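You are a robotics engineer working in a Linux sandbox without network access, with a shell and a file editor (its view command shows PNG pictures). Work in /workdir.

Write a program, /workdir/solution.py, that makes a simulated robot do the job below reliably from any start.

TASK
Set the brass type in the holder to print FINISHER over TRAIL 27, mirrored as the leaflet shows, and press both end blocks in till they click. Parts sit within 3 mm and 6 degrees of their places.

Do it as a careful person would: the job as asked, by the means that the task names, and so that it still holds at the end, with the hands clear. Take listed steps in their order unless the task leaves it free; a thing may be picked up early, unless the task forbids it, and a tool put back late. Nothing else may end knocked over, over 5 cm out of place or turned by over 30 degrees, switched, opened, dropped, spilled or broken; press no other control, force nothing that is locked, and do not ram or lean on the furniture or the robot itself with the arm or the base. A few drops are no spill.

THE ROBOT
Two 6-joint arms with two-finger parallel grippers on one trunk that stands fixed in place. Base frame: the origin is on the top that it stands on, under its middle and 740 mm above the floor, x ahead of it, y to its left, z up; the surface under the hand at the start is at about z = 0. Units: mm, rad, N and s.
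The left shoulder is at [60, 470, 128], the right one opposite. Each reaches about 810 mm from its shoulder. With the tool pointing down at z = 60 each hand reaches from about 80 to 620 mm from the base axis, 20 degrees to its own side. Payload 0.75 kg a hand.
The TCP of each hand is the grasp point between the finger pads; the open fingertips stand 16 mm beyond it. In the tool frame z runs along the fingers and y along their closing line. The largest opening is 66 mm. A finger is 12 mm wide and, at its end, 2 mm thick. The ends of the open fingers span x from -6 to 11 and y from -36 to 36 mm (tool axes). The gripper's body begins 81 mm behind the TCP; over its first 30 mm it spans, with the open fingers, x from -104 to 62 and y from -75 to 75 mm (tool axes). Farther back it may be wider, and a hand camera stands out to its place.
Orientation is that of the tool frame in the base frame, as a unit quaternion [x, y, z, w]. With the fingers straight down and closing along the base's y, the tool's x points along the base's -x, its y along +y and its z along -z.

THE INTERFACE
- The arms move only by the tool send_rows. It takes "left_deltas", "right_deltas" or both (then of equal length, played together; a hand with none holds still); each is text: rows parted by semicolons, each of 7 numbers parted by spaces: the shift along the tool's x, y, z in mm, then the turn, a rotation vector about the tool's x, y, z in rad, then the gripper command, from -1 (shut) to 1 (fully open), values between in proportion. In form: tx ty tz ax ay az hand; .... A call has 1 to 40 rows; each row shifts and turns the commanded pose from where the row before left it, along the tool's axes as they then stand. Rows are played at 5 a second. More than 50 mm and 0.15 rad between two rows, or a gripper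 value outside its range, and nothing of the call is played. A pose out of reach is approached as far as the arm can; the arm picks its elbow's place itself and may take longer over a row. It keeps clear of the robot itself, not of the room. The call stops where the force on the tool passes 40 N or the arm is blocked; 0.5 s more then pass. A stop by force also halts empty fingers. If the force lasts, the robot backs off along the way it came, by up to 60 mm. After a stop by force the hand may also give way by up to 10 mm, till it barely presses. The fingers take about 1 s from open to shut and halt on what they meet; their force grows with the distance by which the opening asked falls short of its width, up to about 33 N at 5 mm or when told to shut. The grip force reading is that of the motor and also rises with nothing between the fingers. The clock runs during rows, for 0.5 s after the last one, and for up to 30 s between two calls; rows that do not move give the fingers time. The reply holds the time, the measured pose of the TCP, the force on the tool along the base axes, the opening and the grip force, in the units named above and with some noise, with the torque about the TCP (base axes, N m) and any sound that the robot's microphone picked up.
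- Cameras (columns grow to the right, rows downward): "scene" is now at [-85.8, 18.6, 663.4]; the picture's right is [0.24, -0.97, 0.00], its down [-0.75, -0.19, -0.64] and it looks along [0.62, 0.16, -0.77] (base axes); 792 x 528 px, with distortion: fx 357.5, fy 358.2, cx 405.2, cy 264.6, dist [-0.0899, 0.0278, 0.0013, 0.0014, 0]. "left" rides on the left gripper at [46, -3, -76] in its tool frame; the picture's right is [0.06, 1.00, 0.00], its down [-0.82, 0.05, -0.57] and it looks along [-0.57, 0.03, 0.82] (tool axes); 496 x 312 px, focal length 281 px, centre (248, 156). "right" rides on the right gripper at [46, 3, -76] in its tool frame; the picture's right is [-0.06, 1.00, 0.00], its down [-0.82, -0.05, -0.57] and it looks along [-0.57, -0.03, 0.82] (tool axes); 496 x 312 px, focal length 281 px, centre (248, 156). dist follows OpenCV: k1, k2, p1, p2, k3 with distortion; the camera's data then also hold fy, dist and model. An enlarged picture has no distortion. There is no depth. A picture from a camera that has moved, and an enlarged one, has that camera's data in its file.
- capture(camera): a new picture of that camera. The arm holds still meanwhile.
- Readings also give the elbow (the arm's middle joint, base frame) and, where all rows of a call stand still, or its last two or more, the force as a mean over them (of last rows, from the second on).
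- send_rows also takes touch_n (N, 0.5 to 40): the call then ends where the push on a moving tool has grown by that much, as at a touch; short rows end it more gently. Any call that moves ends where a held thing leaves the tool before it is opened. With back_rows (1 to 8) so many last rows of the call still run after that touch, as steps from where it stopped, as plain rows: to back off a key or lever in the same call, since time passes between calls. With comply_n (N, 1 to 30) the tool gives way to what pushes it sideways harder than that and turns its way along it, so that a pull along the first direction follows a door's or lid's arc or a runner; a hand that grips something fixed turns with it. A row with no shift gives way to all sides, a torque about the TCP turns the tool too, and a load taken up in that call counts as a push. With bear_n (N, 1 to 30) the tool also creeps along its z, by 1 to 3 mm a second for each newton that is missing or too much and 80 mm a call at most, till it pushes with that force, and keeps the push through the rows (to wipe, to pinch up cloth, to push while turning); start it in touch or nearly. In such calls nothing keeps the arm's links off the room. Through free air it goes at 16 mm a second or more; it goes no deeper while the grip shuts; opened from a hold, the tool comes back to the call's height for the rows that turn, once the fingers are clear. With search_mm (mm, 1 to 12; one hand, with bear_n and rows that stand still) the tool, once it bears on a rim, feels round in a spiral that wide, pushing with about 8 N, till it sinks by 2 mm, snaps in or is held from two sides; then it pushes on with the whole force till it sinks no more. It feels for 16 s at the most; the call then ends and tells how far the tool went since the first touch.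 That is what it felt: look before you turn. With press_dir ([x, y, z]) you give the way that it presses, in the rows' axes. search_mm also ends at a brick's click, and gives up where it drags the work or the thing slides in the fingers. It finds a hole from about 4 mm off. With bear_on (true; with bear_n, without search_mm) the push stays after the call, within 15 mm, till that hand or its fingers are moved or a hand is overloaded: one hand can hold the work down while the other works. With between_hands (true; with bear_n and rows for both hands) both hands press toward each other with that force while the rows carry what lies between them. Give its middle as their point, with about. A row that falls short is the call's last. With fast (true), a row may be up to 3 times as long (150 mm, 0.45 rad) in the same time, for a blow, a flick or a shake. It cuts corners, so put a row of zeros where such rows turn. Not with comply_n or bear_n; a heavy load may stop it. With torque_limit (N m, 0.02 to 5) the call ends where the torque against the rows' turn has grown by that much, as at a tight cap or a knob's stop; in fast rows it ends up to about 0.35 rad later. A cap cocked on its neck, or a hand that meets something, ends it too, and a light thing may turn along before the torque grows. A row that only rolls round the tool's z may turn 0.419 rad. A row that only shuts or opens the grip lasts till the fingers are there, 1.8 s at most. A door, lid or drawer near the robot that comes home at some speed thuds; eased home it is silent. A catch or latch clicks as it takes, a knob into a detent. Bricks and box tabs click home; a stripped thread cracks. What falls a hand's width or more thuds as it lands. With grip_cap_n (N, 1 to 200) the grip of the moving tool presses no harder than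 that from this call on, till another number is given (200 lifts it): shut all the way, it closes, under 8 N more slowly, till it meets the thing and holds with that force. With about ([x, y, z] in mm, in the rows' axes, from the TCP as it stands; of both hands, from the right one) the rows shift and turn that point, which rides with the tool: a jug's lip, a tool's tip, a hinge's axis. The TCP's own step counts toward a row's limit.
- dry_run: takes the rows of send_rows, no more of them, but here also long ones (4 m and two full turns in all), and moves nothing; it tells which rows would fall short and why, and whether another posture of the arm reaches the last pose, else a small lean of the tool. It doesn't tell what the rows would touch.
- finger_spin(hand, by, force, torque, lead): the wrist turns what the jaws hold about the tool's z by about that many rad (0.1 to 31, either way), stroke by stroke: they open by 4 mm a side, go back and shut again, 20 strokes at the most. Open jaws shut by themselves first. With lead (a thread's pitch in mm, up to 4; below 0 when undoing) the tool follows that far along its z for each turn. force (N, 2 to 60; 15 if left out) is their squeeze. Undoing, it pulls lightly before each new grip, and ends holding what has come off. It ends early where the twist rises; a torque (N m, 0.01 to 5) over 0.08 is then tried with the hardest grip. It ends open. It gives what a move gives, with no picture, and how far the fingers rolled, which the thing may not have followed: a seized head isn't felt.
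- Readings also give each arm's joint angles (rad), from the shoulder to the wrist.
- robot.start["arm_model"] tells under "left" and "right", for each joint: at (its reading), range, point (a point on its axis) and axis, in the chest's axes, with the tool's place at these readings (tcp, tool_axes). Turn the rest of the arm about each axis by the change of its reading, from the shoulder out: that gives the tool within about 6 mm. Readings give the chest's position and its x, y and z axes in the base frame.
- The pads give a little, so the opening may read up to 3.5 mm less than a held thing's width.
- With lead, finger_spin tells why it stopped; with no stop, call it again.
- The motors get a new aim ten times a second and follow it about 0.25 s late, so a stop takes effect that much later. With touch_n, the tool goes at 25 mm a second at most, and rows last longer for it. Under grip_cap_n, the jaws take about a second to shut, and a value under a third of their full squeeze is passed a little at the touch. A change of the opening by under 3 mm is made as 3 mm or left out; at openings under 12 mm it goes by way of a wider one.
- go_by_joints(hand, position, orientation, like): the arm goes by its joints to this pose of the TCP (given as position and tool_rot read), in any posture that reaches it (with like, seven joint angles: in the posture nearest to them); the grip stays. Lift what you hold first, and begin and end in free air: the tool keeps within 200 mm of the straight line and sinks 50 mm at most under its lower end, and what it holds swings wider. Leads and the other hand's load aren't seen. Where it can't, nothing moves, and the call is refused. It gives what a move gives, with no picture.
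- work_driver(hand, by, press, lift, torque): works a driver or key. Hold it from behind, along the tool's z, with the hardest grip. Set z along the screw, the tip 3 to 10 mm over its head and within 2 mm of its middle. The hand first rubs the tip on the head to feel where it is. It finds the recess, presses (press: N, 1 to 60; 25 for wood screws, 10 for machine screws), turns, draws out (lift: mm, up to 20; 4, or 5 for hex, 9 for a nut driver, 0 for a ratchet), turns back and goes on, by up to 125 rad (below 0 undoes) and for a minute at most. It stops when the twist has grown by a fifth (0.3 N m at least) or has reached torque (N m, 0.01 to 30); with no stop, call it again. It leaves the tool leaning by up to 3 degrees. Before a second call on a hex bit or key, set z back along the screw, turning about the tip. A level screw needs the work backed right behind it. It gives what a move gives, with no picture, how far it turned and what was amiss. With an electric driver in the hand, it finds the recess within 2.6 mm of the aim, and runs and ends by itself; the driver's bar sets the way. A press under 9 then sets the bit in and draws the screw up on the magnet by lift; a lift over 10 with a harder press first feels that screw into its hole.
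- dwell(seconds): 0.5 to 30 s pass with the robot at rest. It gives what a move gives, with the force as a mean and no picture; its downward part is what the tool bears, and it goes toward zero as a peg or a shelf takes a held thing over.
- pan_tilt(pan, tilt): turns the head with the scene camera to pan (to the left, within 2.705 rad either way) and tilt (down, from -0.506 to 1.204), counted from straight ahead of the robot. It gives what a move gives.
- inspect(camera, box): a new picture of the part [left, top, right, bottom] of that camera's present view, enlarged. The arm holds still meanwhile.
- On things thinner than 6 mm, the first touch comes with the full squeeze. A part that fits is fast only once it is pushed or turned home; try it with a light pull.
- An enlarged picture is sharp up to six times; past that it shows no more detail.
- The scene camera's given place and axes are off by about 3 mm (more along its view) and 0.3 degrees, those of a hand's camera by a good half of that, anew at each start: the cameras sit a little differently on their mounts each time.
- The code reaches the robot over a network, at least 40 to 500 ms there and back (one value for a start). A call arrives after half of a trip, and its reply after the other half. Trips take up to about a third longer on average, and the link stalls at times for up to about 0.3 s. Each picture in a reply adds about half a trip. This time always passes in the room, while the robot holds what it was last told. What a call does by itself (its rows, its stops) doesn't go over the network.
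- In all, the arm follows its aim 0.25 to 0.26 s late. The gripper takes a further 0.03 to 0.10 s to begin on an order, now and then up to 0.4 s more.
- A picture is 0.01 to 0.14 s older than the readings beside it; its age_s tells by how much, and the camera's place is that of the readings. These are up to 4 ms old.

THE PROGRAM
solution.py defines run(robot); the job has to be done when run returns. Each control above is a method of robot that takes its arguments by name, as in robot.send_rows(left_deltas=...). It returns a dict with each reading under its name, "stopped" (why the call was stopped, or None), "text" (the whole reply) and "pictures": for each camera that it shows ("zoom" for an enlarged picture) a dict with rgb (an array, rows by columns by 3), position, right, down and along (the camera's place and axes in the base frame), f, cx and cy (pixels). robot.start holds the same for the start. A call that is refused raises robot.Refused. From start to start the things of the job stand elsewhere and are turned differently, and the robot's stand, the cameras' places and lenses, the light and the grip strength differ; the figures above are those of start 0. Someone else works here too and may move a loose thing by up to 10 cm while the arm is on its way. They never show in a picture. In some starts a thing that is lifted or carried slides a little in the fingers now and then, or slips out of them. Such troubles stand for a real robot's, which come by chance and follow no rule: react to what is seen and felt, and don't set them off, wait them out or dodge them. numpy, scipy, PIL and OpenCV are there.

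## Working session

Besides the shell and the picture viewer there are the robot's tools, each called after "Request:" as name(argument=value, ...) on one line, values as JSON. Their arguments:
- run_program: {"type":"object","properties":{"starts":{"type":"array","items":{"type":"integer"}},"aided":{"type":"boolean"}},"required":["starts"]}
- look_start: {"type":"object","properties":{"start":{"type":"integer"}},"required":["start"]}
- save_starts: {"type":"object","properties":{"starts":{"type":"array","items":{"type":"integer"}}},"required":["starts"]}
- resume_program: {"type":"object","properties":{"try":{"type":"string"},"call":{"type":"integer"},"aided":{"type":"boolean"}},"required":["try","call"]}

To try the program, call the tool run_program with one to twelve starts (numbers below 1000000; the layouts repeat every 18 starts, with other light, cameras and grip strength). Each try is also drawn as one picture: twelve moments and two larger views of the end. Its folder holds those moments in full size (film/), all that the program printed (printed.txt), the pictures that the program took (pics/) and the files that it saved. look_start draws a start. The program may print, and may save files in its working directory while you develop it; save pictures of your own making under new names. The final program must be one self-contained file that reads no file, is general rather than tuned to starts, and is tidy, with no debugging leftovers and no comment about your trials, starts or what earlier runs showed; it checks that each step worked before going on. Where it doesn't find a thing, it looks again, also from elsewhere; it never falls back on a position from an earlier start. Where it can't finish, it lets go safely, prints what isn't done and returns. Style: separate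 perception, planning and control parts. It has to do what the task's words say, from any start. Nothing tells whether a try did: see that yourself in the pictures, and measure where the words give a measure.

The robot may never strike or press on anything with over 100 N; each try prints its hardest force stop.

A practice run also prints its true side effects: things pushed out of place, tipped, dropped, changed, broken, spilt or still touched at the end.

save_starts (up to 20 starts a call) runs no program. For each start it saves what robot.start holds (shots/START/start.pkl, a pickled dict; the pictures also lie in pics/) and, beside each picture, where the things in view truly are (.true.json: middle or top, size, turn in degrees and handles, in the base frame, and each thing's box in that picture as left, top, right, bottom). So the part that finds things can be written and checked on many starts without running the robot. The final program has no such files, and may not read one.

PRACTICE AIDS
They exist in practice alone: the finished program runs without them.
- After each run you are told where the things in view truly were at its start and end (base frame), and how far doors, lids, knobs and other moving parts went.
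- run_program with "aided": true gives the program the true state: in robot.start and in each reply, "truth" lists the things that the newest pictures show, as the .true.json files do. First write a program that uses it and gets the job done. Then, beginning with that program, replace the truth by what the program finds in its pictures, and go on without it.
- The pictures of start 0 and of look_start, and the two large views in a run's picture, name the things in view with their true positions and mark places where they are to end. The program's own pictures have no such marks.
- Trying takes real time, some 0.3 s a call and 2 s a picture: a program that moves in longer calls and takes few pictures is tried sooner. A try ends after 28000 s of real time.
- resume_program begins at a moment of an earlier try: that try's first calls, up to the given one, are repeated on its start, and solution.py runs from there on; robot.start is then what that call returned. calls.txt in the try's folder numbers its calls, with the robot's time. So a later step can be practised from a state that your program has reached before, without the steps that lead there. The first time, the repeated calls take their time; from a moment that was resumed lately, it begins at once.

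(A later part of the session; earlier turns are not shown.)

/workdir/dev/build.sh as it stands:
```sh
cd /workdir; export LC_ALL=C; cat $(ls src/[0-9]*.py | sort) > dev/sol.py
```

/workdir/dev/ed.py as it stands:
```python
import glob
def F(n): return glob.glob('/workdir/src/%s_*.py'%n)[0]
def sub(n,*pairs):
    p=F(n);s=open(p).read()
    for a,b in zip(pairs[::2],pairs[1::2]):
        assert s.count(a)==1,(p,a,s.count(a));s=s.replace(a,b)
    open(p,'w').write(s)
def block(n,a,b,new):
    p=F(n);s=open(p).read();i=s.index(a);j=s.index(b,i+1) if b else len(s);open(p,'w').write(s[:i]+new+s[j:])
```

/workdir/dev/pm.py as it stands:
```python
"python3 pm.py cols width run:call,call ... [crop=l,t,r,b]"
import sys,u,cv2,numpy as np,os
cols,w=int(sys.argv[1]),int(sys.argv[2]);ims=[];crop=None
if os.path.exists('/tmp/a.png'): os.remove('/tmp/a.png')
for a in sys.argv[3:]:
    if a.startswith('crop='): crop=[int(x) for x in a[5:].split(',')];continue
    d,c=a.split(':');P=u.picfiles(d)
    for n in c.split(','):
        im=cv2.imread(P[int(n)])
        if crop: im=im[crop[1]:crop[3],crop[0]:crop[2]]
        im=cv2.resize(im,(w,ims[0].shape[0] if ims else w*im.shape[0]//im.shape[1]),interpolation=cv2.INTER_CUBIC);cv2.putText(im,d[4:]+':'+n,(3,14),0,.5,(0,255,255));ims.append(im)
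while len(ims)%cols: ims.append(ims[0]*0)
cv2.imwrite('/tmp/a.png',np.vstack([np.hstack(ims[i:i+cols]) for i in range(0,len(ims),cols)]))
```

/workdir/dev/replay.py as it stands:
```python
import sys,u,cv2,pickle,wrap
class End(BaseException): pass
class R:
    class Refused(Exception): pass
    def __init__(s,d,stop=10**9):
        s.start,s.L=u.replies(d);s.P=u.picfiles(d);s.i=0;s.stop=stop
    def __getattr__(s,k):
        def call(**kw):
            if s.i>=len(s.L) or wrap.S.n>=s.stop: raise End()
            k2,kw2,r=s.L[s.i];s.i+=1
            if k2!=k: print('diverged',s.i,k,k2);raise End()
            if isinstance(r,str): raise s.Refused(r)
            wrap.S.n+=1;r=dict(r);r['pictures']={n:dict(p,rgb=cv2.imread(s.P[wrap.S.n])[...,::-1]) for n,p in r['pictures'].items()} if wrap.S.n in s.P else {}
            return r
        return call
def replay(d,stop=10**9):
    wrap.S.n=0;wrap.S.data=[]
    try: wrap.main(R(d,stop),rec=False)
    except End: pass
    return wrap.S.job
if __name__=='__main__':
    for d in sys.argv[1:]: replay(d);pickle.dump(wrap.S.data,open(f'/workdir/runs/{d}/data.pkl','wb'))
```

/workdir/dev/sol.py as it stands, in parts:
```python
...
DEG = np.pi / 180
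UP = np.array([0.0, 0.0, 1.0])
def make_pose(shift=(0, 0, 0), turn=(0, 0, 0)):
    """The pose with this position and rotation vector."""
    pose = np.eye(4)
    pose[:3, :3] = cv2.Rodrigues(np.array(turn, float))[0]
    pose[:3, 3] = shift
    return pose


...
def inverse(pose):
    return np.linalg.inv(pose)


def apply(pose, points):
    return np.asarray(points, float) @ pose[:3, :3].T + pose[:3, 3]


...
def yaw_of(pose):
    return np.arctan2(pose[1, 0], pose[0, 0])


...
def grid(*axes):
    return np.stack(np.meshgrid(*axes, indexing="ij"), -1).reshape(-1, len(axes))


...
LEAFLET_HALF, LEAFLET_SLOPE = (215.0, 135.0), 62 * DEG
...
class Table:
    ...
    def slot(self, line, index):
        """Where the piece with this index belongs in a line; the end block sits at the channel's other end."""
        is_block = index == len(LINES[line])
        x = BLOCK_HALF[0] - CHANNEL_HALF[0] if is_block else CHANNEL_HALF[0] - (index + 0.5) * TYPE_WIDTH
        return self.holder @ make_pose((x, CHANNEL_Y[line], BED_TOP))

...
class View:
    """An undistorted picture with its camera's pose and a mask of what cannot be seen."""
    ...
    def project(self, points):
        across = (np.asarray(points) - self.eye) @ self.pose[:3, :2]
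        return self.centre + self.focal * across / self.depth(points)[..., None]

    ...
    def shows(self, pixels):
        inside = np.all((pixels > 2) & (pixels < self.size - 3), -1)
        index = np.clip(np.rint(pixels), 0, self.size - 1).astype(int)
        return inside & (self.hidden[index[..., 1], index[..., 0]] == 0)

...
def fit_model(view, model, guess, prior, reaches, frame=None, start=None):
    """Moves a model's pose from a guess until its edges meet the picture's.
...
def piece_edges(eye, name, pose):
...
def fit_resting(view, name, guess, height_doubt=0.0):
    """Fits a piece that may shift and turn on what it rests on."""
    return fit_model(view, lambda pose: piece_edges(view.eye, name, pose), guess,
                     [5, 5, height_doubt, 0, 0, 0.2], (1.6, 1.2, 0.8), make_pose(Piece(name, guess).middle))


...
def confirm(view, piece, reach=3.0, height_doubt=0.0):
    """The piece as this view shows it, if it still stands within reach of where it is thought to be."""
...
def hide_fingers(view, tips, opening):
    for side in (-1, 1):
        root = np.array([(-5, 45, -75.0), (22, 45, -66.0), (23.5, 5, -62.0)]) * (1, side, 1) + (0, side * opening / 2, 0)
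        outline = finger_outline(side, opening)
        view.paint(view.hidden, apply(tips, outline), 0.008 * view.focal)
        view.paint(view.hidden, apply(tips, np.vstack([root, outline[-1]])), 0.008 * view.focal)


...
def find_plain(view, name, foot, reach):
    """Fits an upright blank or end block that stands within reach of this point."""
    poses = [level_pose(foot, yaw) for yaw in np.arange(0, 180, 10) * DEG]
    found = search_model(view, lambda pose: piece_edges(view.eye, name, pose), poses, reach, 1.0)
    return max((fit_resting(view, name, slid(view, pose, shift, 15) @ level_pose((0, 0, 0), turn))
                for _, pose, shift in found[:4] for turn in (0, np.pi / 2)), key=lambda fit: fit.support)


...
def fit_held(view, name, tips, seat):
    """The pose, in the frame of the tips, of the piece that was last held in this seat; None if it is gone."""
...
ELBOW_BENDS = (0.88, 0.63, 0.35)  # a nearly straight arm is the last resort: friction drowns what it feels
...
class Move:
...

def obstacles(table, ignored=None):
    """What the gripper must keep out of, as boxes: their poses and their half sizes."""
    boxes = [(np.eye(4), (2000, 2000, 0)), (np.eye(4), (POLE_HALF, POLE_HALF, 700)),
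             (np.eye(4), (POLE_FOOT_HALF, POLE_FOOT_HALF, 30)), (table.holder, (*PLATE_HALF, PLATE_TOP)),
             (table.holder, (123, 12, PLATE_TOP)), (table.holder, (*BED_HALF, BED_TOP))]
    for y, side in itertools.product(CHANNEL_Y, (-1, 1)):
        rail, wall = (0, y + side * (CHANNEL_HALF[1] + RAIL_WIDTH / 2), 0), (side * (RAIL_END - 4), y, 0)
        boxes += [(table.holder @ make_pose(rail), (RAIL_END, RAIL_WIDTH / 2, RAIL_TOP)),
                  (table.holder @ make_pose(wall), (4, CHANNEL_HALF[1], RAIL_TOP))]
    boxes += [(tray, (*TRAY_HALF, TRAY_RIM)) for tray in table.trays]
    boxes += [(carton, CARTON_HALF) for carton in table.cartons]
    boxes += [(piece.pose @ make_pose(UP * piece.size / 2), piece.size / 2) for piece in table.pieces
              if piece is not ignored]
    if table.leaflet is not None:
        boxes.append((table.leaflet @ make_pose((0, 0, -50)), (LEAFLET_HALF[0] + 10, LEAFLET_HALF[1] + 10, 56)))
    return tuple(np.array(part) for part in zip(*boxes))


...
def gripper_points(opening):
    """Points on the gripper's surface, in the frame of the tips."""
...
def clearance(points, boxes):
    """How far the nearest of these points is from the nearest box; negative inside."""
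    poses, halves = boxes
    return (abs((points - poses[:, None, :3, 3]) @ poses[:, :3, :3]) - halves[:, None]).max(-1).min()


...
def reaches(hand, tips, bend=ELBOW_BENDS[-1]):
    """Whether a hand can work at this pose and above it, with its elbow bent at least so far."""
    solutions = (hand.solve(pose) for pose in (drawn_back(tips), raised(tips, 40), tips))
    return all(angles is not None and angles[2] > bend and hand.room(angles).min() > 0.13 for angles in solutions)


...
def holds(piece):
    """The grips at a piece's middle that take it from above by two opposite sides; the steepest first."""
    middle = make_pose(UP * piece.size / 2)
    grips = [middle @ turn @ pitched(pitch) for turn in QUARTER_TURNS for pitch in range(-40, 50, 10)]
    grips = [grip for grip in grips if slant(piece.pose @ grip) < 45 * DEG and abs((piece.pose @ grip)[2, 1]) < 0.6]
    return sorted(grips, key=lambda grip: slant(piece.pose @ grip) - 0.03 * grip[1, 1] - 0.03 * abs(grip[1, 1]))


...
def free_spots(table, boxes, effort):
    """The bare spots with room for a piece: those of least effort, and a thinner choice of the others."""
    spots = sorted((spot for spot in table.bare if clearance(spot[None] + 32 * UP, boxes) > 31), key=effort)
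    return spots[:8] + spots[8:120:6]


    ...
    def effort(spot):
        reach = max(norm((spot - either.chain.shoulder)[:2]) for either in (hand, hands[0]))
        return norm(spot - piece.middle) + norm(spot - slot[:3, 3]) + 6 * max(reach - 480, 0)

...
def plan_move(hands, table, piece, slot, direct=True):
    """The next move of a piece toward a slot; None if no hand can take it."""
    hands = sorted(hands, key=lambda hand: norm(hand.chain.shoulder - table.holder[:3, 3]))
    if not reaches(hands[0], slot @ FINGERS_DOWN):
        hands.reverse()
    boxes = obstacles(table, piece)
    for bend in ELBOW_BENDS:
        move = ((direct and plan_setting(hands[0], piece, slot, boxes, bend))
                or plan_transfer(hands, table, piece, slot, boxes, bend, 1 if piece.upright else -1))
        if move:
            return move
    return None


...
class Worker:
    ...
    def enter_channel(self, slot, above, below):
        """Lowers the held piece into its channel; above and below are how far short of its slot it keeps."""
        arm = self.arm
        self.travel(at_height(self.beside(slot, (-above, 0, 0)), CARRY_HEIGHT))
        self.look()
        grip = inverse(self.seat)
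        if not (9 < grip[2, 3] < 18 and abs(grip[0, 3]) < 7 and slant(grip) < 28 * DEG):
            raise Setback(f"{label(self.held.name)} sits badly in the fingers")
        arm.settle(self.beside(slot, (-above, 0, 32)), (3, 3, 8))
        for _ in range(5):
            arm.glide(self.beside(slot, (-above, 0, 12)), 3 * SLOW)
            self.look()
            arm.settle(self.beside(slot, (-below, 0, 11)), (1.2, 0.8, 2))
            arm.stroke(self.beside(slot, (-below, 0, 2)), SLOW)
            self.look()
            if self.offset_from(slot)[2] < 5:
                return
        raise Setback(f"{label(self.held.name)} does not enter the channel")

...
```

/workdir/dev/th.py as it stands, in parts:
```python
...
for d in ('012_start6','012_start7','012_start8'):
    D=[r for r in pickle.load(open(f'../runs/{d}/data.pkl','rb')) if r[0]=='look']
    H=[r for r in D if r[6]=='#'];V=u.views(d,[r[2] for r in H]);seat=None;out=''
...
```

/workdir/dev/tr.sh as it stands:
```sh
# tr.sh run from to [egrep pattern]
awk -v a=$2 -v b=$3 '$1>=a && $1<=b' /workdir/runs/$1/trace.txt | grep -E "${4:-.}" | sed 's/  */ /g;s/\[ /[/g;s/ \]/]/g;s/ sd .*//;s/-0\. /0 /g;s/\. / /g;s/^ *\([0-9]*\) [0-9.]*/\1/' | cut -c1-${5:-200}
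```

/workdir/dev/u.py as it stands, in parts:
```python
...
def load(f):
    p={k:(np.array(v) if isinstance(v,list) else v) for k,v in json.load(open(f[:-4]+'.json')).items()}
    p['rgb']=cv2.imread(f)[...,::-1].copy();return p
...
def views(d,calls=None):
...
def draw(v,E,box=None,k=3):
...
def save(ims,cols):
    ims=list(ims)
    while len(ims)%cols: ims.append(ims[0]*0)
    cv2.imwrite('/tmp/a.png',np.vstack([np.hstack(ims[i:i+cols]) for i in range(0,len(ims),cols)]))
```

View /tmp/a.png

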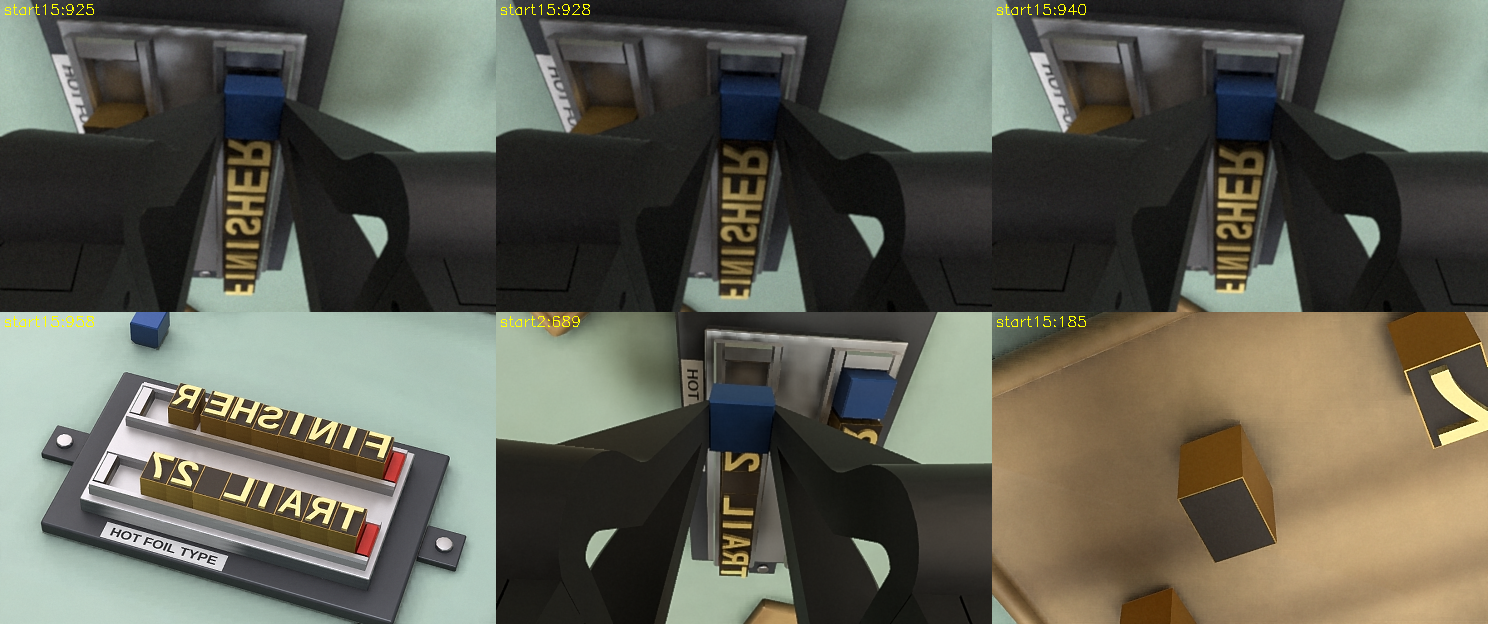

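```bash
cd /workdir/dev; cat > hv.py <<'E'
"hv.py run calls: held overlay"
import sys,u,pickle,sol,cv2
from sol import *
ims=[]
for a in sys.argv[1:]:
    d,c=a.split(':');c=[int(x) for x in c.split(',')];V=u.views(d,c)
    for x in pickle.load(open(f'../runs/{d}/data.pkl','rb')):
        if x[0]=='look' and x[2] in c:
            v=View(V[x[2]][1]);v.pose=x[4]@inverse(x[4])@x[3];E=piece_edges(v.eye,x[6],x[4]@x[7]);v.rgb=255*(v.rgb/255)**.6
            m=v.project(x[4][:3,3]).astype(int);im=u.draw(v,E[::2],(m[0]-47,m[1]-50,m[0]+47,m[1]+55),4).copy();cv2.putText(im,str(x[2]),(2,14),0,.5,(0,255,255));ims.append(im)
u.save(ims,4)
E
python3 hv.py 020_start15:913,915,918,923,925,928,942,949; sh tr.sh 020_start15 914 924 'glide|touch|loc' 120;sh tr.sh 020_start15 946 952 'held|grip' 120
```

```text
914 glide l [407 230.8 68.] miss [-0.2 1.2 -1 -0.3 0.1 -0.1] F19
915 loc n334 s0.93 [-0.2 0 1.2 0 0 -0.]
916 glide l [407.1 230.7 63.6] miss [-1 0.4 -1.8 0.1 0.1 0.2] F20
917 glide l [407.1 230.7 43.6] miss [0 1.6 -1.3 0 -0.1 0.] F8
918 loc n345 s0.95 [-0.3 0.3 0 0 -0.1 0.1]
919 glide l [407.2 229 41.2] miss [0.8 0.9 -0.5 0 0.1 -0.] F18
920 glide l [407.2 229 41.2] miss [0.6 0.9 -0.1 -0.1 -0.1 -0.] F15
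921 glide l [407.2 229 41.2] miss [0.7 -0.7 -0.2 0.2 0.1 0.1] F8
922 touch l [407.2 229 32.2] miss [1.1 -0.2 -0.4 0.2 0 -0.] F8
923 loc n346 s0.93 [-0.1 0.3 0 0 0 0.]
924 glide l [407.8 227.9 37.4] miss [0.8 -0.3 -0.2 0.2 0 0.1] F17
946 grip 0.0 w 18.9 f 31.5
```

View /tmp/a.png

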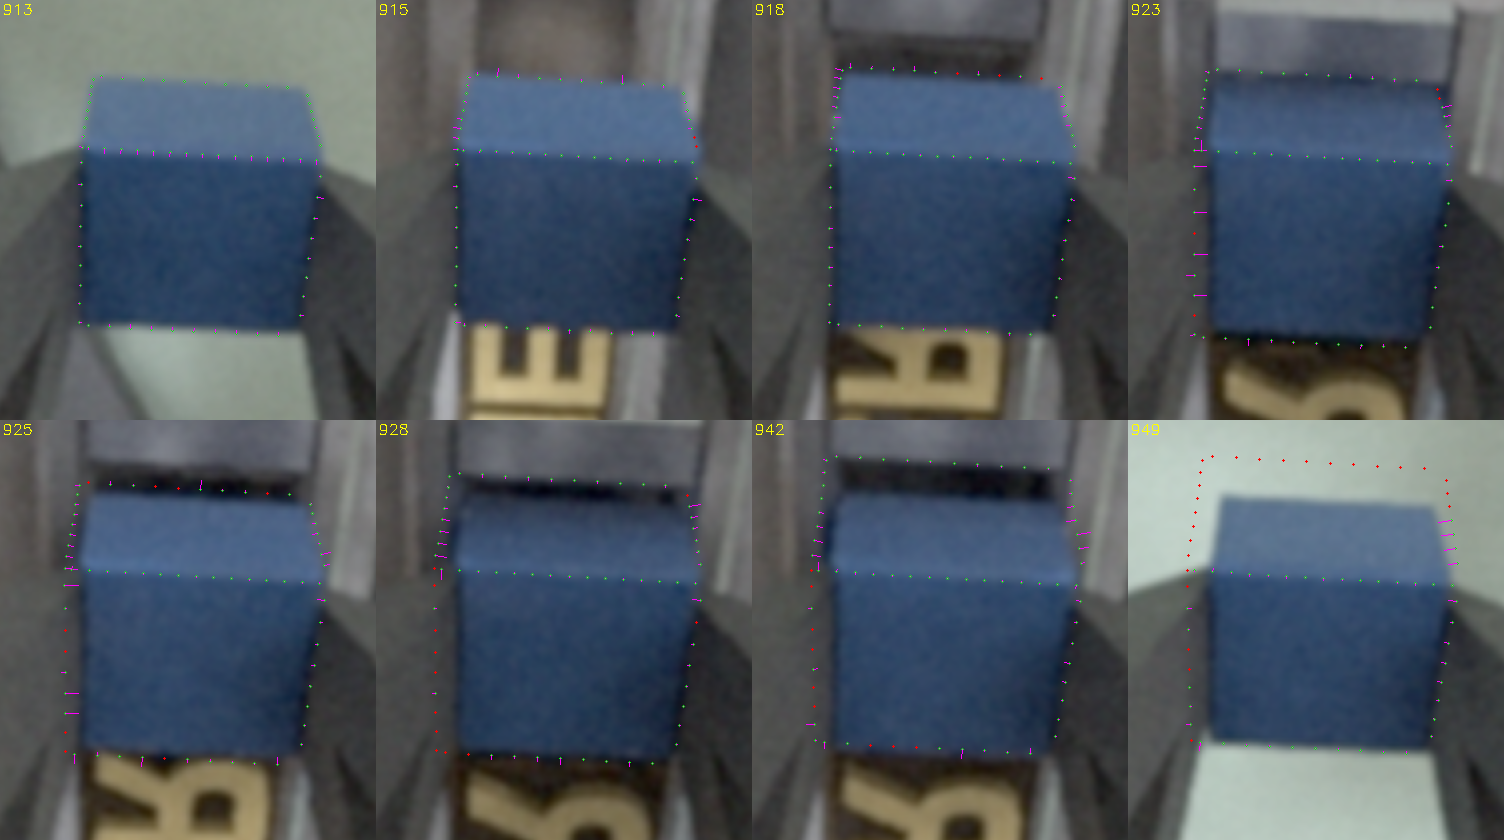

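```bash
cd /workdir/dev; cat > hb.py <<'E'
import sys,u,pickle,sol,cv2,glob,os
from sol import *
def seqs(name,pats):
    out=[]
    for f in sum((sorted(glob.glob(f'../runs/{p}*/data.pkl')) for p in pats),[]):
        d=f.split('/')[2];L=[x for x in pickle.load(open(f,'rb')) if x[0]=='look'];V=u.views(d,[x[2] for x in L if x[6]==name]);cur=[]
        for x in L:
            if x[6]==name: cur.append((d,x[2],V[x[2]][1],x[3],x[4],x[7]))
            elif cur: out.append(cur);cur=[]
    return out
if __name__=='__main__':
    if not os.path.exists('/tmp/hb.pkl'): pickle.dump([s for s in seqs('#',['019','02']) if len(s)>=4],open('/tmp/hb.pkl','wb'))
    Q=pickle.load(open('/tmp/hb.pkl','rb'));print(len(Q))
    for tone in eval(sys.argv[1]):
        sol.BLUISH=tone;R=[]
        for q in Q:
            seat=q[0][5];r=[]
            for d,n,p,pose,tips,_ in q[:4]:
                v=View(p);v.pose=pose;s=fit_held(v,'#',tips,seat);seat=seat if s is None else s
                r.append(np.r_[seat[:3,3],np.arcsin(seat[0,2])/DEG,s is None,fit_model(v,lambda P:piece_edges(v.eye,'#',P),tips@seat,[0]*6,(.8,)).support])
            R.append(r)
        R=np.array(R);D=R[:,1:,:4]-R[:,:1,:4]
        print(tone,'first',R[:,0,:3].mean(0),R[:,0,:3].std(0),'none',R[...,4].sum(),'sup',R[...,5].min(0));print('  mean',*D.mean(0)[:,[0,2,3]]);print('  max',*abs(D).max(0)[:,[0,2,3]])
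    if len(sys.argv)>2:
        for q,d in zip(Q,D):
            if abs(d[:,:3]).max()>1.2: print(q[0][:2],*d[:,[0,2,3]].round(1))
E
python3 hb.py "[(-.5,-.7,.6),(-1,0,1),(-1,-.2,.9),(-.7,-.4,1),(-.5,-.5,1),(-.7,-.5,.9)]"
```

```text
20
(-0.5, -0.7, 0.6) first [-0.07  0.03 11.4 ] [1.   0.03 0.96] none 0.0 sup [0.96 0.88 0.75 0.73]
  mean [ 0.37 -0.13 -0.88] [ 1.36 -0.57 -3.07] [ 1.72 -1.13 -3.42]
  max [1.   1.94 2.74] [2.07 2.27 4.92] [ 6.77  6.22 14.37]
(-1, 0, 1) first [-0.2   0.05 11.97] [1.02 0.05 1.11] none 0.0 sup [0.96 0.87 0.88 0.75]
  mean [ 0.08  0.11 -0.17] [ 0.23 -0.11 -0.37] [-0.14 -0.24  0.78]
  max [0.66 0.88 0.75] [0.8  1.64 1.88] [ 3.93  2.1  10.91]
(-1, -0.2, 0.9) first [-0.08  0.03 11.45] [1.01 0.04 0.96] none 0.0 sup [0.97 0.9  0.89 0.78]
  mean [ 0.12  0.15 -0.44] [ 0.28  0.09 -0.89] [ 0.68 -0.37 -1.61]
  max [0.67 1.96 2.07] [1.08 2.16 2.5 ] [2.27 2.82 5.26]
(-0.7, -0.4, 1) first [-0.12  0.04 11.58] [1.01 0.04 1.11] none 0.0 sup [0.97 0.9  0.88 0.72]
  mean [ 0.07  0.13 -0.18] [ 0.14  0.11 -0.41] [ 0.27 -0.24 -0.52]
  max [0.5  1.37 0.91] [0.58 1.36 1.47] [ 4.14  2.59 10.88]
(-0.5, -0.5, 1) first [-0.15  0.05 11.82] [1.05 0.05 1.17] none 0.0 sup [0.97 0.9  0.88 0.76]
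  mean [ 0.08  0.13 -0.21] [ 0.17  0.03 -0.35] [-0.09 -0.11  0.3 ]
  max [0.59 0.97 0.83] [0.78 1.61 0.85] [ 4.22  3.16 10.63]
(-0.7, -0.5, 0.9) first [-0.08  0.03 11.44] [1.01 0.04 0.97] none 0.0 sup [0.97 0.9  0.9  0.79]
  mean [ 0.09  0.16 -0.32] [ 0.25  0.09 -0.74] [ 0.67 -0.44 -1.52]
  max [0.49 1.91 2.12] [1.16 1.93 2.64] [2.31 2.92 5.14]
```

```bash
cd /workdir/dev; cat > /tmp/t.py <<'E'
import sys;sys.path.insert(0,'/workdir/dev')
import replay,pickle,sol,wrap
from sol import *
sol.print=lambda *a:0
j=replay.replay('020_start16',690);t=j.table;t.strays=[];pickle.dump((j.hands,t),open('/tmp/s16.pkl','wb'))
p=[p for p in t.loose if p.name=='S'][0];B=obstacles(t,p);h=j.hands[1]
print(t.leaflet[:3,3],yaw_of(t.leaflet)/DEG,apply(inverse(t.leaflet),p.middle))
for hold in holds(p):
    T=p.pose@hold@make_pose((0,0,-1.5));P=apply(T,gripper_points(36.))
    c=[clearance(P,(B[0][i:i+1],B[1][i:i+1])) for i in range(len(B[0]))];i=np.argmin(c)
    if c[i]>-5: print(T[:3,0],T[:3,2],reaches(h,T,.35),round(c[i]),B[1][i])
E
python3 /tmp/t.py | head -14; grep -n inspect ../runs/020_start16/calls.txt | awk -F'[: ]' '$1>672 && $1<682{printf $1" "}'; python3 pm.py 1 792 020_start16:677
```

```text
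[447.  110.3 119.2] -81.35317715492167 [ 222.2 -124.8    3.2]
[-0.8 -0.1 -0.6] [ 0.6  0.  -0.8] True -5 [225. 145.  56.]
[0.8 0.1 0.6] [ 0.6  0.  -0.8] True -5 [225. 145.  56.]
[-0.1  0.8  0.6] [-0.   0.6 -0.8] True -4 [225. 145.  56.]
[ 0.1 -0.8 -0.6] [-0.   0.6 -0.8] True -4 [225. 145.  56.]
677 678 679 680 681 
```

View /tmp/a.png

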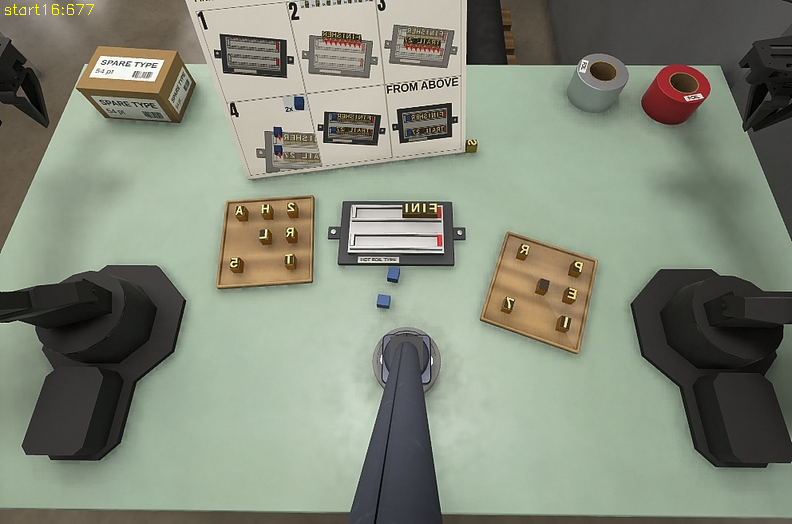

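```bash
cd /workdir/dev; cp sol.py sol_020.py; cat > /tmp/e.py <<'E'
import sys;sys.path.insert(0,'/workdir/dev')
from ed import *
sub(2,'(-0.5, -0.7, 0.6)','(-0.7, -0.4, 1.0)')
sub(8,'9 < grip[2, 3] < 18','7.5 < grip[2, 3] < 18')
sub(6,'def obstacles(table, ignored=None):','def obstacles(table, ignored=None, leaflet_margin=10.0):',
'''        boxes.append((table.leaflet @ make_pose((0, 0, -50)), (LEAFLET_HALF[0] + 10, LEAFLET_HALF[1] + 10, 56)))
''','''        boxes.append((table.leaflet @ make_pose((0, 0, -50)), np.r_[LEAFLET_HALF, 47] + leaflet_margin))
''','''    boxes = obstacles(table, piece)
    for bend in ELBOW_BENDS:
''','''    for leaflet_margin, bend in [(10, bend) for bend in ELBOW_BENDS] + [(-4, ELBOW_BENDS[-1])]:
        boxes = obstacles(table, piece, leaflet_margin)
''','''    """The bare spots with room for a piece: those of least effort, and a thinner choice of the others."""
    spots = sorted((spot for spot in table.bare if clearance(spot[None] + 32 * UP, boxes) > 31), key=effort)
''','''    """The bare spots with room for a piece: the handiest, and a thinner choice of the others."""
    def cost(spot):
        cramped = 0 if table.leaflet is None else max(110 - apply(inverse(table.leaflet), spot)[2], 0)
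        return effort(spot) + 3 * cramped

    spots = sorted((spot for spot in table.bare if clearance(spot[None] + 32 * UP, boxes) > 31), key=cost)
''')
E
python3 /tmp/e.py; sh build.sh; cat > /tmp/t.py <<'E'
import sys;sys.path.insert(0,'/workdir/dev')
import pickle,sol,u,glob
from sol import *
H,t=pickle.load(open('/tmp/s16.pkl','rb'));p=[p for p in t.loose if p.name=='S'][0]
m=plan_move(H,t,p,t.slot(0,4));print(m and (m.side,(p.pose@m.grip)[:3].round(1).tolist(),m.goal[:3,3]))
old,new=(-.5,-.7,.6),sol.BLUISH;A=[];B=[]
for f in sorted(glob.glob('../runs/019*/data.pkl')+glob.glob('../runs/02*/data.pkl')):
    d=f.split('/')[2];L=[x for x in pickle.load(open(f,'rb')) if x[0]=='look'];t=L[0][8][1]
    S=[x for x in L if x[8][0] is not None and x[8][0].name=='#' and x[8][0].upright];V=u.views(d,[x[2] for x in S]+list(range(8,17)))
    for x in S:
        v=View(V[x[2]][1]);v.pose=x[3];hide_fingers(v,x[4],x[5]);r=[]
        for sol.BLUISH in (old,new):
            c=confirm(v,x[8][0],6,1.5) or x[8][0];r+=[fit_resting(v,'#',c.pose).support]
        A.append([x[8][0].pose[2,3]>15]+r)
    for n in range(8,17):
        if n in V and V[n][0]['camera']=='scene':
            v=View(V[n][1])
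            for p in t.loose:
                if p.name=='#' and v.shows(v.project(p.middle+grid([-25,25],[-25,25],[0]))).all():
                    r=[]
                    for sol.BLUISH in (old,new): r.append(find_plain(v,'#',p.pose[:3,3],9))
                    B.append([r[0].support,r[1].support,(((yaw_of(r[0].pose)-yaw_of(r[1].pose))/DEG+45)%180-45)])
A=np.array(A);B=np.array(B)
for k in (0,1): print(k,np.percentile(A[A[:,0]==k,1:],[0,10,50],axis=0).T.round(2).tolist())
print(len(B),np.percentile(B,[0,10,50,90,100],axis=0).T.round(2).tolist())
E
python3 /tmp/t.py
```

```text
('right', [[1.0, 0.1, 0.2, 419.5], [0.1, -1.0, 0.0, -118.6], [0.2, -0.0, -1.0, 12.0]], array([140., -20.,   0.]))
0 [[0.89, 0.95, 0.99], [0.86, 0.95, 0.99]]
1 [[0.68, 0.68, 0.74], [0.78, 0.81, 0.9]]
27 [[0.74, 0.75, 0.91, 0.96, 1.0], [0.85, 0.85, 0.96, 0.99, 1.0], [-0.8, -0.36, -0.19, 0.13, 0.24]]
```

```bash
cd /workdir && ls && ls dev src && wc -l src/*.py && cat dev/build.sh dev/smoke.sh && cat dev/solution_stress.py && cat src/1_base.py
```

```text
dev
pics
runs
shots
solution.py
src
start0
dev:
__pycache__
ba.py
build.sh
dr.py
ed.py
ev.py
fallen109.pkl
fallen335.pkl
fallen511.pkl
fallen548.pkl
fallen621.pkl
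fallen72.pkl
glyph.py
glyph2.py
glyph_avg.pkl
hb.py
hooks.py
hv.py
lay.py
loc.pkl
mont.py
pm.py
replay.py
smoke.sh
sol.py
sol_020.py
solution_dev.py
solution_stress.py
st.py
t1.py
t2.py
t3.py
t4.py
t5.py
t6.py
t7.py
t8.py
t9.py
tf.py
th.py
tr.sh
u.py
wide.py
wrap.py
x.py

src:
1_base.py
2_vision.py
3_models.py
4_survey.py
5_hand.py
5b_fallen.py
6_plan.py
7_control.py
8_job.py
  230 src/1_base.py
  242 src/2_vision.py
  143 src/3_models.py
  245 src/4_survey.py
  196 src/5_hand.py
  181 src/5b_fallen.py
  270 src/6_plan.py
  157 src/7_control.py
  413 src/8_job.py
 2077 total
cd /workdir; export LC_ALL=C; cat $(ls src/[0-9]*.py | sort) > dev/sol.py
# smoke.sh run ncalls
cd /workdir/dev; sh build.sh; python3 -c "import replay;replay.replay('$1',$2)"; grep -cE . /tmp/trace.txt; grep -E 'SETBACK|Error|LINE' /tmp/trace.txt | head -${3:-6} | cut -c1-200; tail -1 /tmp/trace.txt | cut -c1-100
import sys; sys.path.insert(0,'/workdir/dev')
import wrap
wrap.S.drop=.15
def run(robot): wrap.main(robot,quiet=True)
"""Sets brass type in a hot-foil holder and locks both lines with their end blocks.

The head camera maps the table. Each hand camera then fixes its hand against that map and
against the piece that it handles, because the arms' own readings are millimetres off.
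One arm sets every piece; the other brings over what the first cannot reach.

Parts: geometry, the things of the job, perception, planning, control, the job.
Units are mm and rad; a pose is a 4 x 4 matrix in the base frame.
"""
import collections
import functools
import itertools
from dataclasses import dataclass, field, replace

import cv2
import numpy as np
from scipy.spatial import ConvexHull
from scipy.spatial.transform import Rotation

# ======================================================================================
# Geometry
# ======================================================================================

DEG = np.pi / 180
UP = np.array([0.0, 0.0, 1.0])


def make_pose(shift=(0, 0, 0), turn=(0, 0, 0)):
    """The pose with this position and rotation vector."""
    pose = np.eye(4)
    pose[:3, :3] = cv2.Rodrigues(np.array(turn, float))[0]
    pose[:3, 3] = shift
    return pose


def level_pose(position, yaw):
    return make_pose(position, (0, 0, yaw))


def inverse(pose):
    return np.linalg.inv(pose)


def apply(pose, points):
    return np.asarray(points, float) @ pose[:3, :3].T + pose[:3, 3]


def raised(pose, height):
    return make_pose((0, 0, height)) @ pose


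def at_height(pose, height):
    return raised(pose, height - pose[2, 3])


def yaw_of(pose):
    return np.arctan2(pose[1, 0], pose[0, 0])


def turn_of(matrix):
    return Rotation.from_matrix(matrix[:3, :3]).as_rotvec()


def difference(pose, other):
    """The shift and the turn, in base axes, that lead from other to pose."""
    return np.r_[pose[:3, 3] - other[:3, 3], turn_of(pose[:3, :3] @ other[:3, :3].T)]


def angle_between(pose, other):
    return norm(difference(pose, other)[3:])


def norm(vectors):
    return np.linalg.norm(vectors, axis=-1)


def unit(vectors):
    return vectors / (norm(vectors)[..., None] + 1e-12)


def stacked_corners(*levels):
    """The corners of level rectangles, each given by its two half sizes and its height."""
    return np.array([(x * sx, y * sy, z) for x, y, z in levels for sx in (-1, 1) for sy in (-1, 1)], float)


def box_corners(half_x, half_y, low, high):
    return stacked_corners((half_x, half_y, low), (half_x, half_y, high))


def grid(*axes):
    return np.stack(np.meshgrid(*axes, indexing="ij"), -1).reshape(-1, len(axes))


# ======================================================================================
# The things of the job
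# ======================================================================================
# Each thing's frame lies under its middle. The holder's x points to the red stops and its
# y to the first line; a piece that is set has the holder's axes.

BLANK, BLOCK = " ", "#"
LINES = ("FINISHER", "TRAIL 27")
SYMMETRIC = ("H", "I", "N", BLANK, BLOCK, None)
HALF_TURN = level_pose((0, 0, 0), np.pi)
QUARTER_TURNS = np.rint([make_pose(turn=turn) for turn in Rotation.create_group("O").as_rotvec()])

TYPE_WIDTH, TYPE_DEPTH, TYPE_SHOULDER, TYPE_HEIGHT = 15.0, 20.0, 21.0, 23.0
BLOCK_HALF, BLOCK_HEIGHT = (9.0, 10.0), 20.0
TYPE_SHAPE = stacked_corners((6.5, 9, 0), (7.5, 10, 1.2), (7.5, 10, TYPE_SHOULDER))
BLOCK_SHAPE = stacked_corners((6.5, 9, 0), (9, 10, 4), (9, 10, 19.3), (8, 10, BLOCK_HEIGHT))
TRAY_HALF, TRAY_FLOOR, TRAY_RIM = (81.0, 85.0), 6.0, 12.0
PLATE_HALF, PLATE_TOP = (100.0, 62.0), 8.0
BED_HALF, BED_TOP = (82.0, 47.0), 20.0
RAIL_TOP, RAIL_END, RAIL_WIDTH = 28.0, 78.3, 5.0
CHANNEL_Y, CHANNEL_HALF = (27.1, -27.1), (70.25, 10.5)
LABEL_MIDDLE, LABEL_HALF = (-30.4, -55.0), (35.5, 5.4)
CARTON_HALF = (90.0, 90.0, 40.0)
LEAFLET_HALF, LEAFLET_SLOPE = (215.0, 135.0), 62 * DEG

# The mirrored faces seen from above, in tenths of a mm; the metal lies left of each loop.
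GLYPH_OUTLINES = {
    "A": "-16,84 -61,-84 -35,-84 -24,-41 24,-41 35,-84 61,-84 16,84 / 0,56 17,-14 -17,-14",
    "E": "61,84 -57,84 -57,56 30,56 30,15 -50,15 -50,-13 30,-13 30,-56 -61,-56 -61,-84 61,-84",
    "F": "-61,84 -61,56 26,56 26,5 -58,5 -58,-23 26,-23 26,-84 61,-84 61,84",
    "H": "-61,84 -61,-84 -31,-84 -31,-12 31,-12 31,-84 61,-84 61,84 31,84 31,17 -31,17 -31,84",
    "I": "-18,84 -18,-84 18,-84 18,84",
    "L": "61,84 26,84 26,-56 -61,-56 -61,-84 61,-84",
    "N": "-61,84 -61,-84 -27,-84 34,41 34,-84 61,-84 61,84 27,84 -34,-41 -34,84",
    "P": "-36,78 -51,65 -59,46 -62,25 -56,2 -41,-16 -19,-25 29,-25 29,-84 61,-84 61,84 -12,84"
         " / 30,56 29,3 -12,3 -27,14 -30,34 -23,50 -9,56",
    "R": "-35,78 -52,59 -56,29 -49,1 -28,-15 -62,-84 -30,-84 0,-20 31,-20 31,-84 60,-84 60,84 -13,84"
         " / 31,56 31,7 -11,7 -24,15 -28,35 -21,51 -10,56",
    "S": "8,84 -17,83 -35,77 -48,66 -58,43 -29,39 -19,56 1,60 19,57 26,46 26,36 19,24 -38,7 -52,-5"
         " -58,-18 -61,-37 -56,-60 -37,-77 -15,-83 12,-83 38,-76 52,-64 61,-45 59,-38 34,-33 24,-53"
         " 0,-58 -19,-55 -30,-46 -32,-31 -22,-18 34,-2 48,11 55,27 54,52 45,69 30,79",
    "T": "-61,84 -61,56 -15,56 -15,-84 15,-84 15,56 61,56 61,84",
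    "2": "-33,77 -47,65 -54,52 -54,22 -38,-4 4,-38 20,-56 -58,-56 -58,-84 58,-84 57,-60 50,-45 27,-20"
         " -12,13 -23,33 -19,50 -5,57 14,54 25,34 56,36 50,59 36,74 15,83 -7,85",
    "5": "-49,84 -49,58 19,58 22,20 -1,28 -23,27 -46,15 -58,-9 -60,-33 -54,-53 -43,-69 -22,-81 10,-85"
         " 36,-78 53,-61 60,-40 30,-37 14,-58 -6,-57 -17,-51 -24,-40 -25,-19 -18,-5 -5,1 9,0 24,-10"
         " 55,-9 49,84",
    "7": "-57,84 -57,58 -17,-12 -6,-47 -1,-84 34,-84 30,-51 23,-25 9,5 -25,56 57,56 57,84",
}
GLYPHS = {name: [np.array([pair.split(",") for pair in loop.split()], float) / 10 for loop in text.split("/")]
          for name, text in GLYPH_OUTLINES.items()}


def label(name):
    return {BLANK: "the blank", BLOCK: "an end block", None: "a piece"}.get(name, f"the {name}")


class Setback(Exception):
    """A step did not work; the job goes on from a fresh look at the table."""


@dataclass(eq=False)
class Piece:
    """A piece of type or an end block. Type whose face has not been read has no name."""
    name: str
    pose: np.ndarray

    @property
    def size(self):
        if self.name == BLOCK:
            return np.array([2 * BLOCK_HALF[0], 2 * BLOCK_HALF[1], BLOCK_HEIGHT])
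        return np.array([TYPE_WIDTH, TYPE_DEPTH, TYPE_SHOULDER])

    @property
    def corners(self):
        return apply(self.pose, box_corners(*self.size[:2] / 2, 0, self.size[2]))

    @property
    def middle(self):
        return apply(self.pose, UP * self.size / 2)

    @property
    def upright(self):
        return self.pose[2, 2] > 0.9

    def facing_like(self, pose):
        """The piece, or its half turn if that looks the same and is nearer to this pose's way round."""
        if self.name in SYMMETRIC and (self.pose * pose)[:3, :2].sum() < 0:
            return Piece(self.name, self.pose @ HALF_TURN)
        return self

    def is_in(self, slot):
        miss = difference(inverse(slot) @ self.facing_like(slot).pose, np.eye(4))
        return norm(miss[:3]) < (2.8 if self.name in GLYPHS else 4.5) and norm(miss[3:]) < 6 * DEG


@dataclass
class Stray:
    """A patch of brass (no name) or of an end block's blue that no known piece explains, with its close views."""
    name: str
    point: np.ndarray
    views: list


@dataclass
class Table:
    """What is known of the table: its fittings, its bare spots, the loose pieces and those in each line."""
    holder: np.ndarray
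    leaflet: np.ndarray = None
    bare: np.ndarray = None
    trays: list = field(default_factory=list)
    cartons: list = field(default_factory=list)
    strays: list = field(default_factory=list)
    loose: list = field(default_factory=list)
    lines: tuple = field(default_factory=lambda: ([], []))

    @property
    def pieces(self):
        return self.loose + self.lines[0] + self.lines[1]

    def slot(self, line, index):
        """Where the piece with this index belongs in a line; the end block sits at the channel's other end."""
        is_block = index == len(LINES[line])
        x = BLOCK_HALF[0] - CHANNEL_HALF[0] if is_block else CHANNEL_HALF[0] - (index + 0.5) * TYPE_WIDTH
        return self.holder @ make_pose((x, CHANNEL_Y[line], BED_TOP))

    def ground(self, point):
        """The height of what a piece at this place stands on."""
        place = abs(apply(inverse(self.holder), point)[:2])
        if np.all(place < BED_HALF):
            return BED_TOP
        if np.all(place < PLATE_HALF):
            return PLATE_TOP
        in_tray = any(np.all(abs(apply(inverse(tray), point)[:2]) < TRAY_HALF) for tray in self.trays)
        return TRAY_FLOOR if in_tray else 0.0
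```

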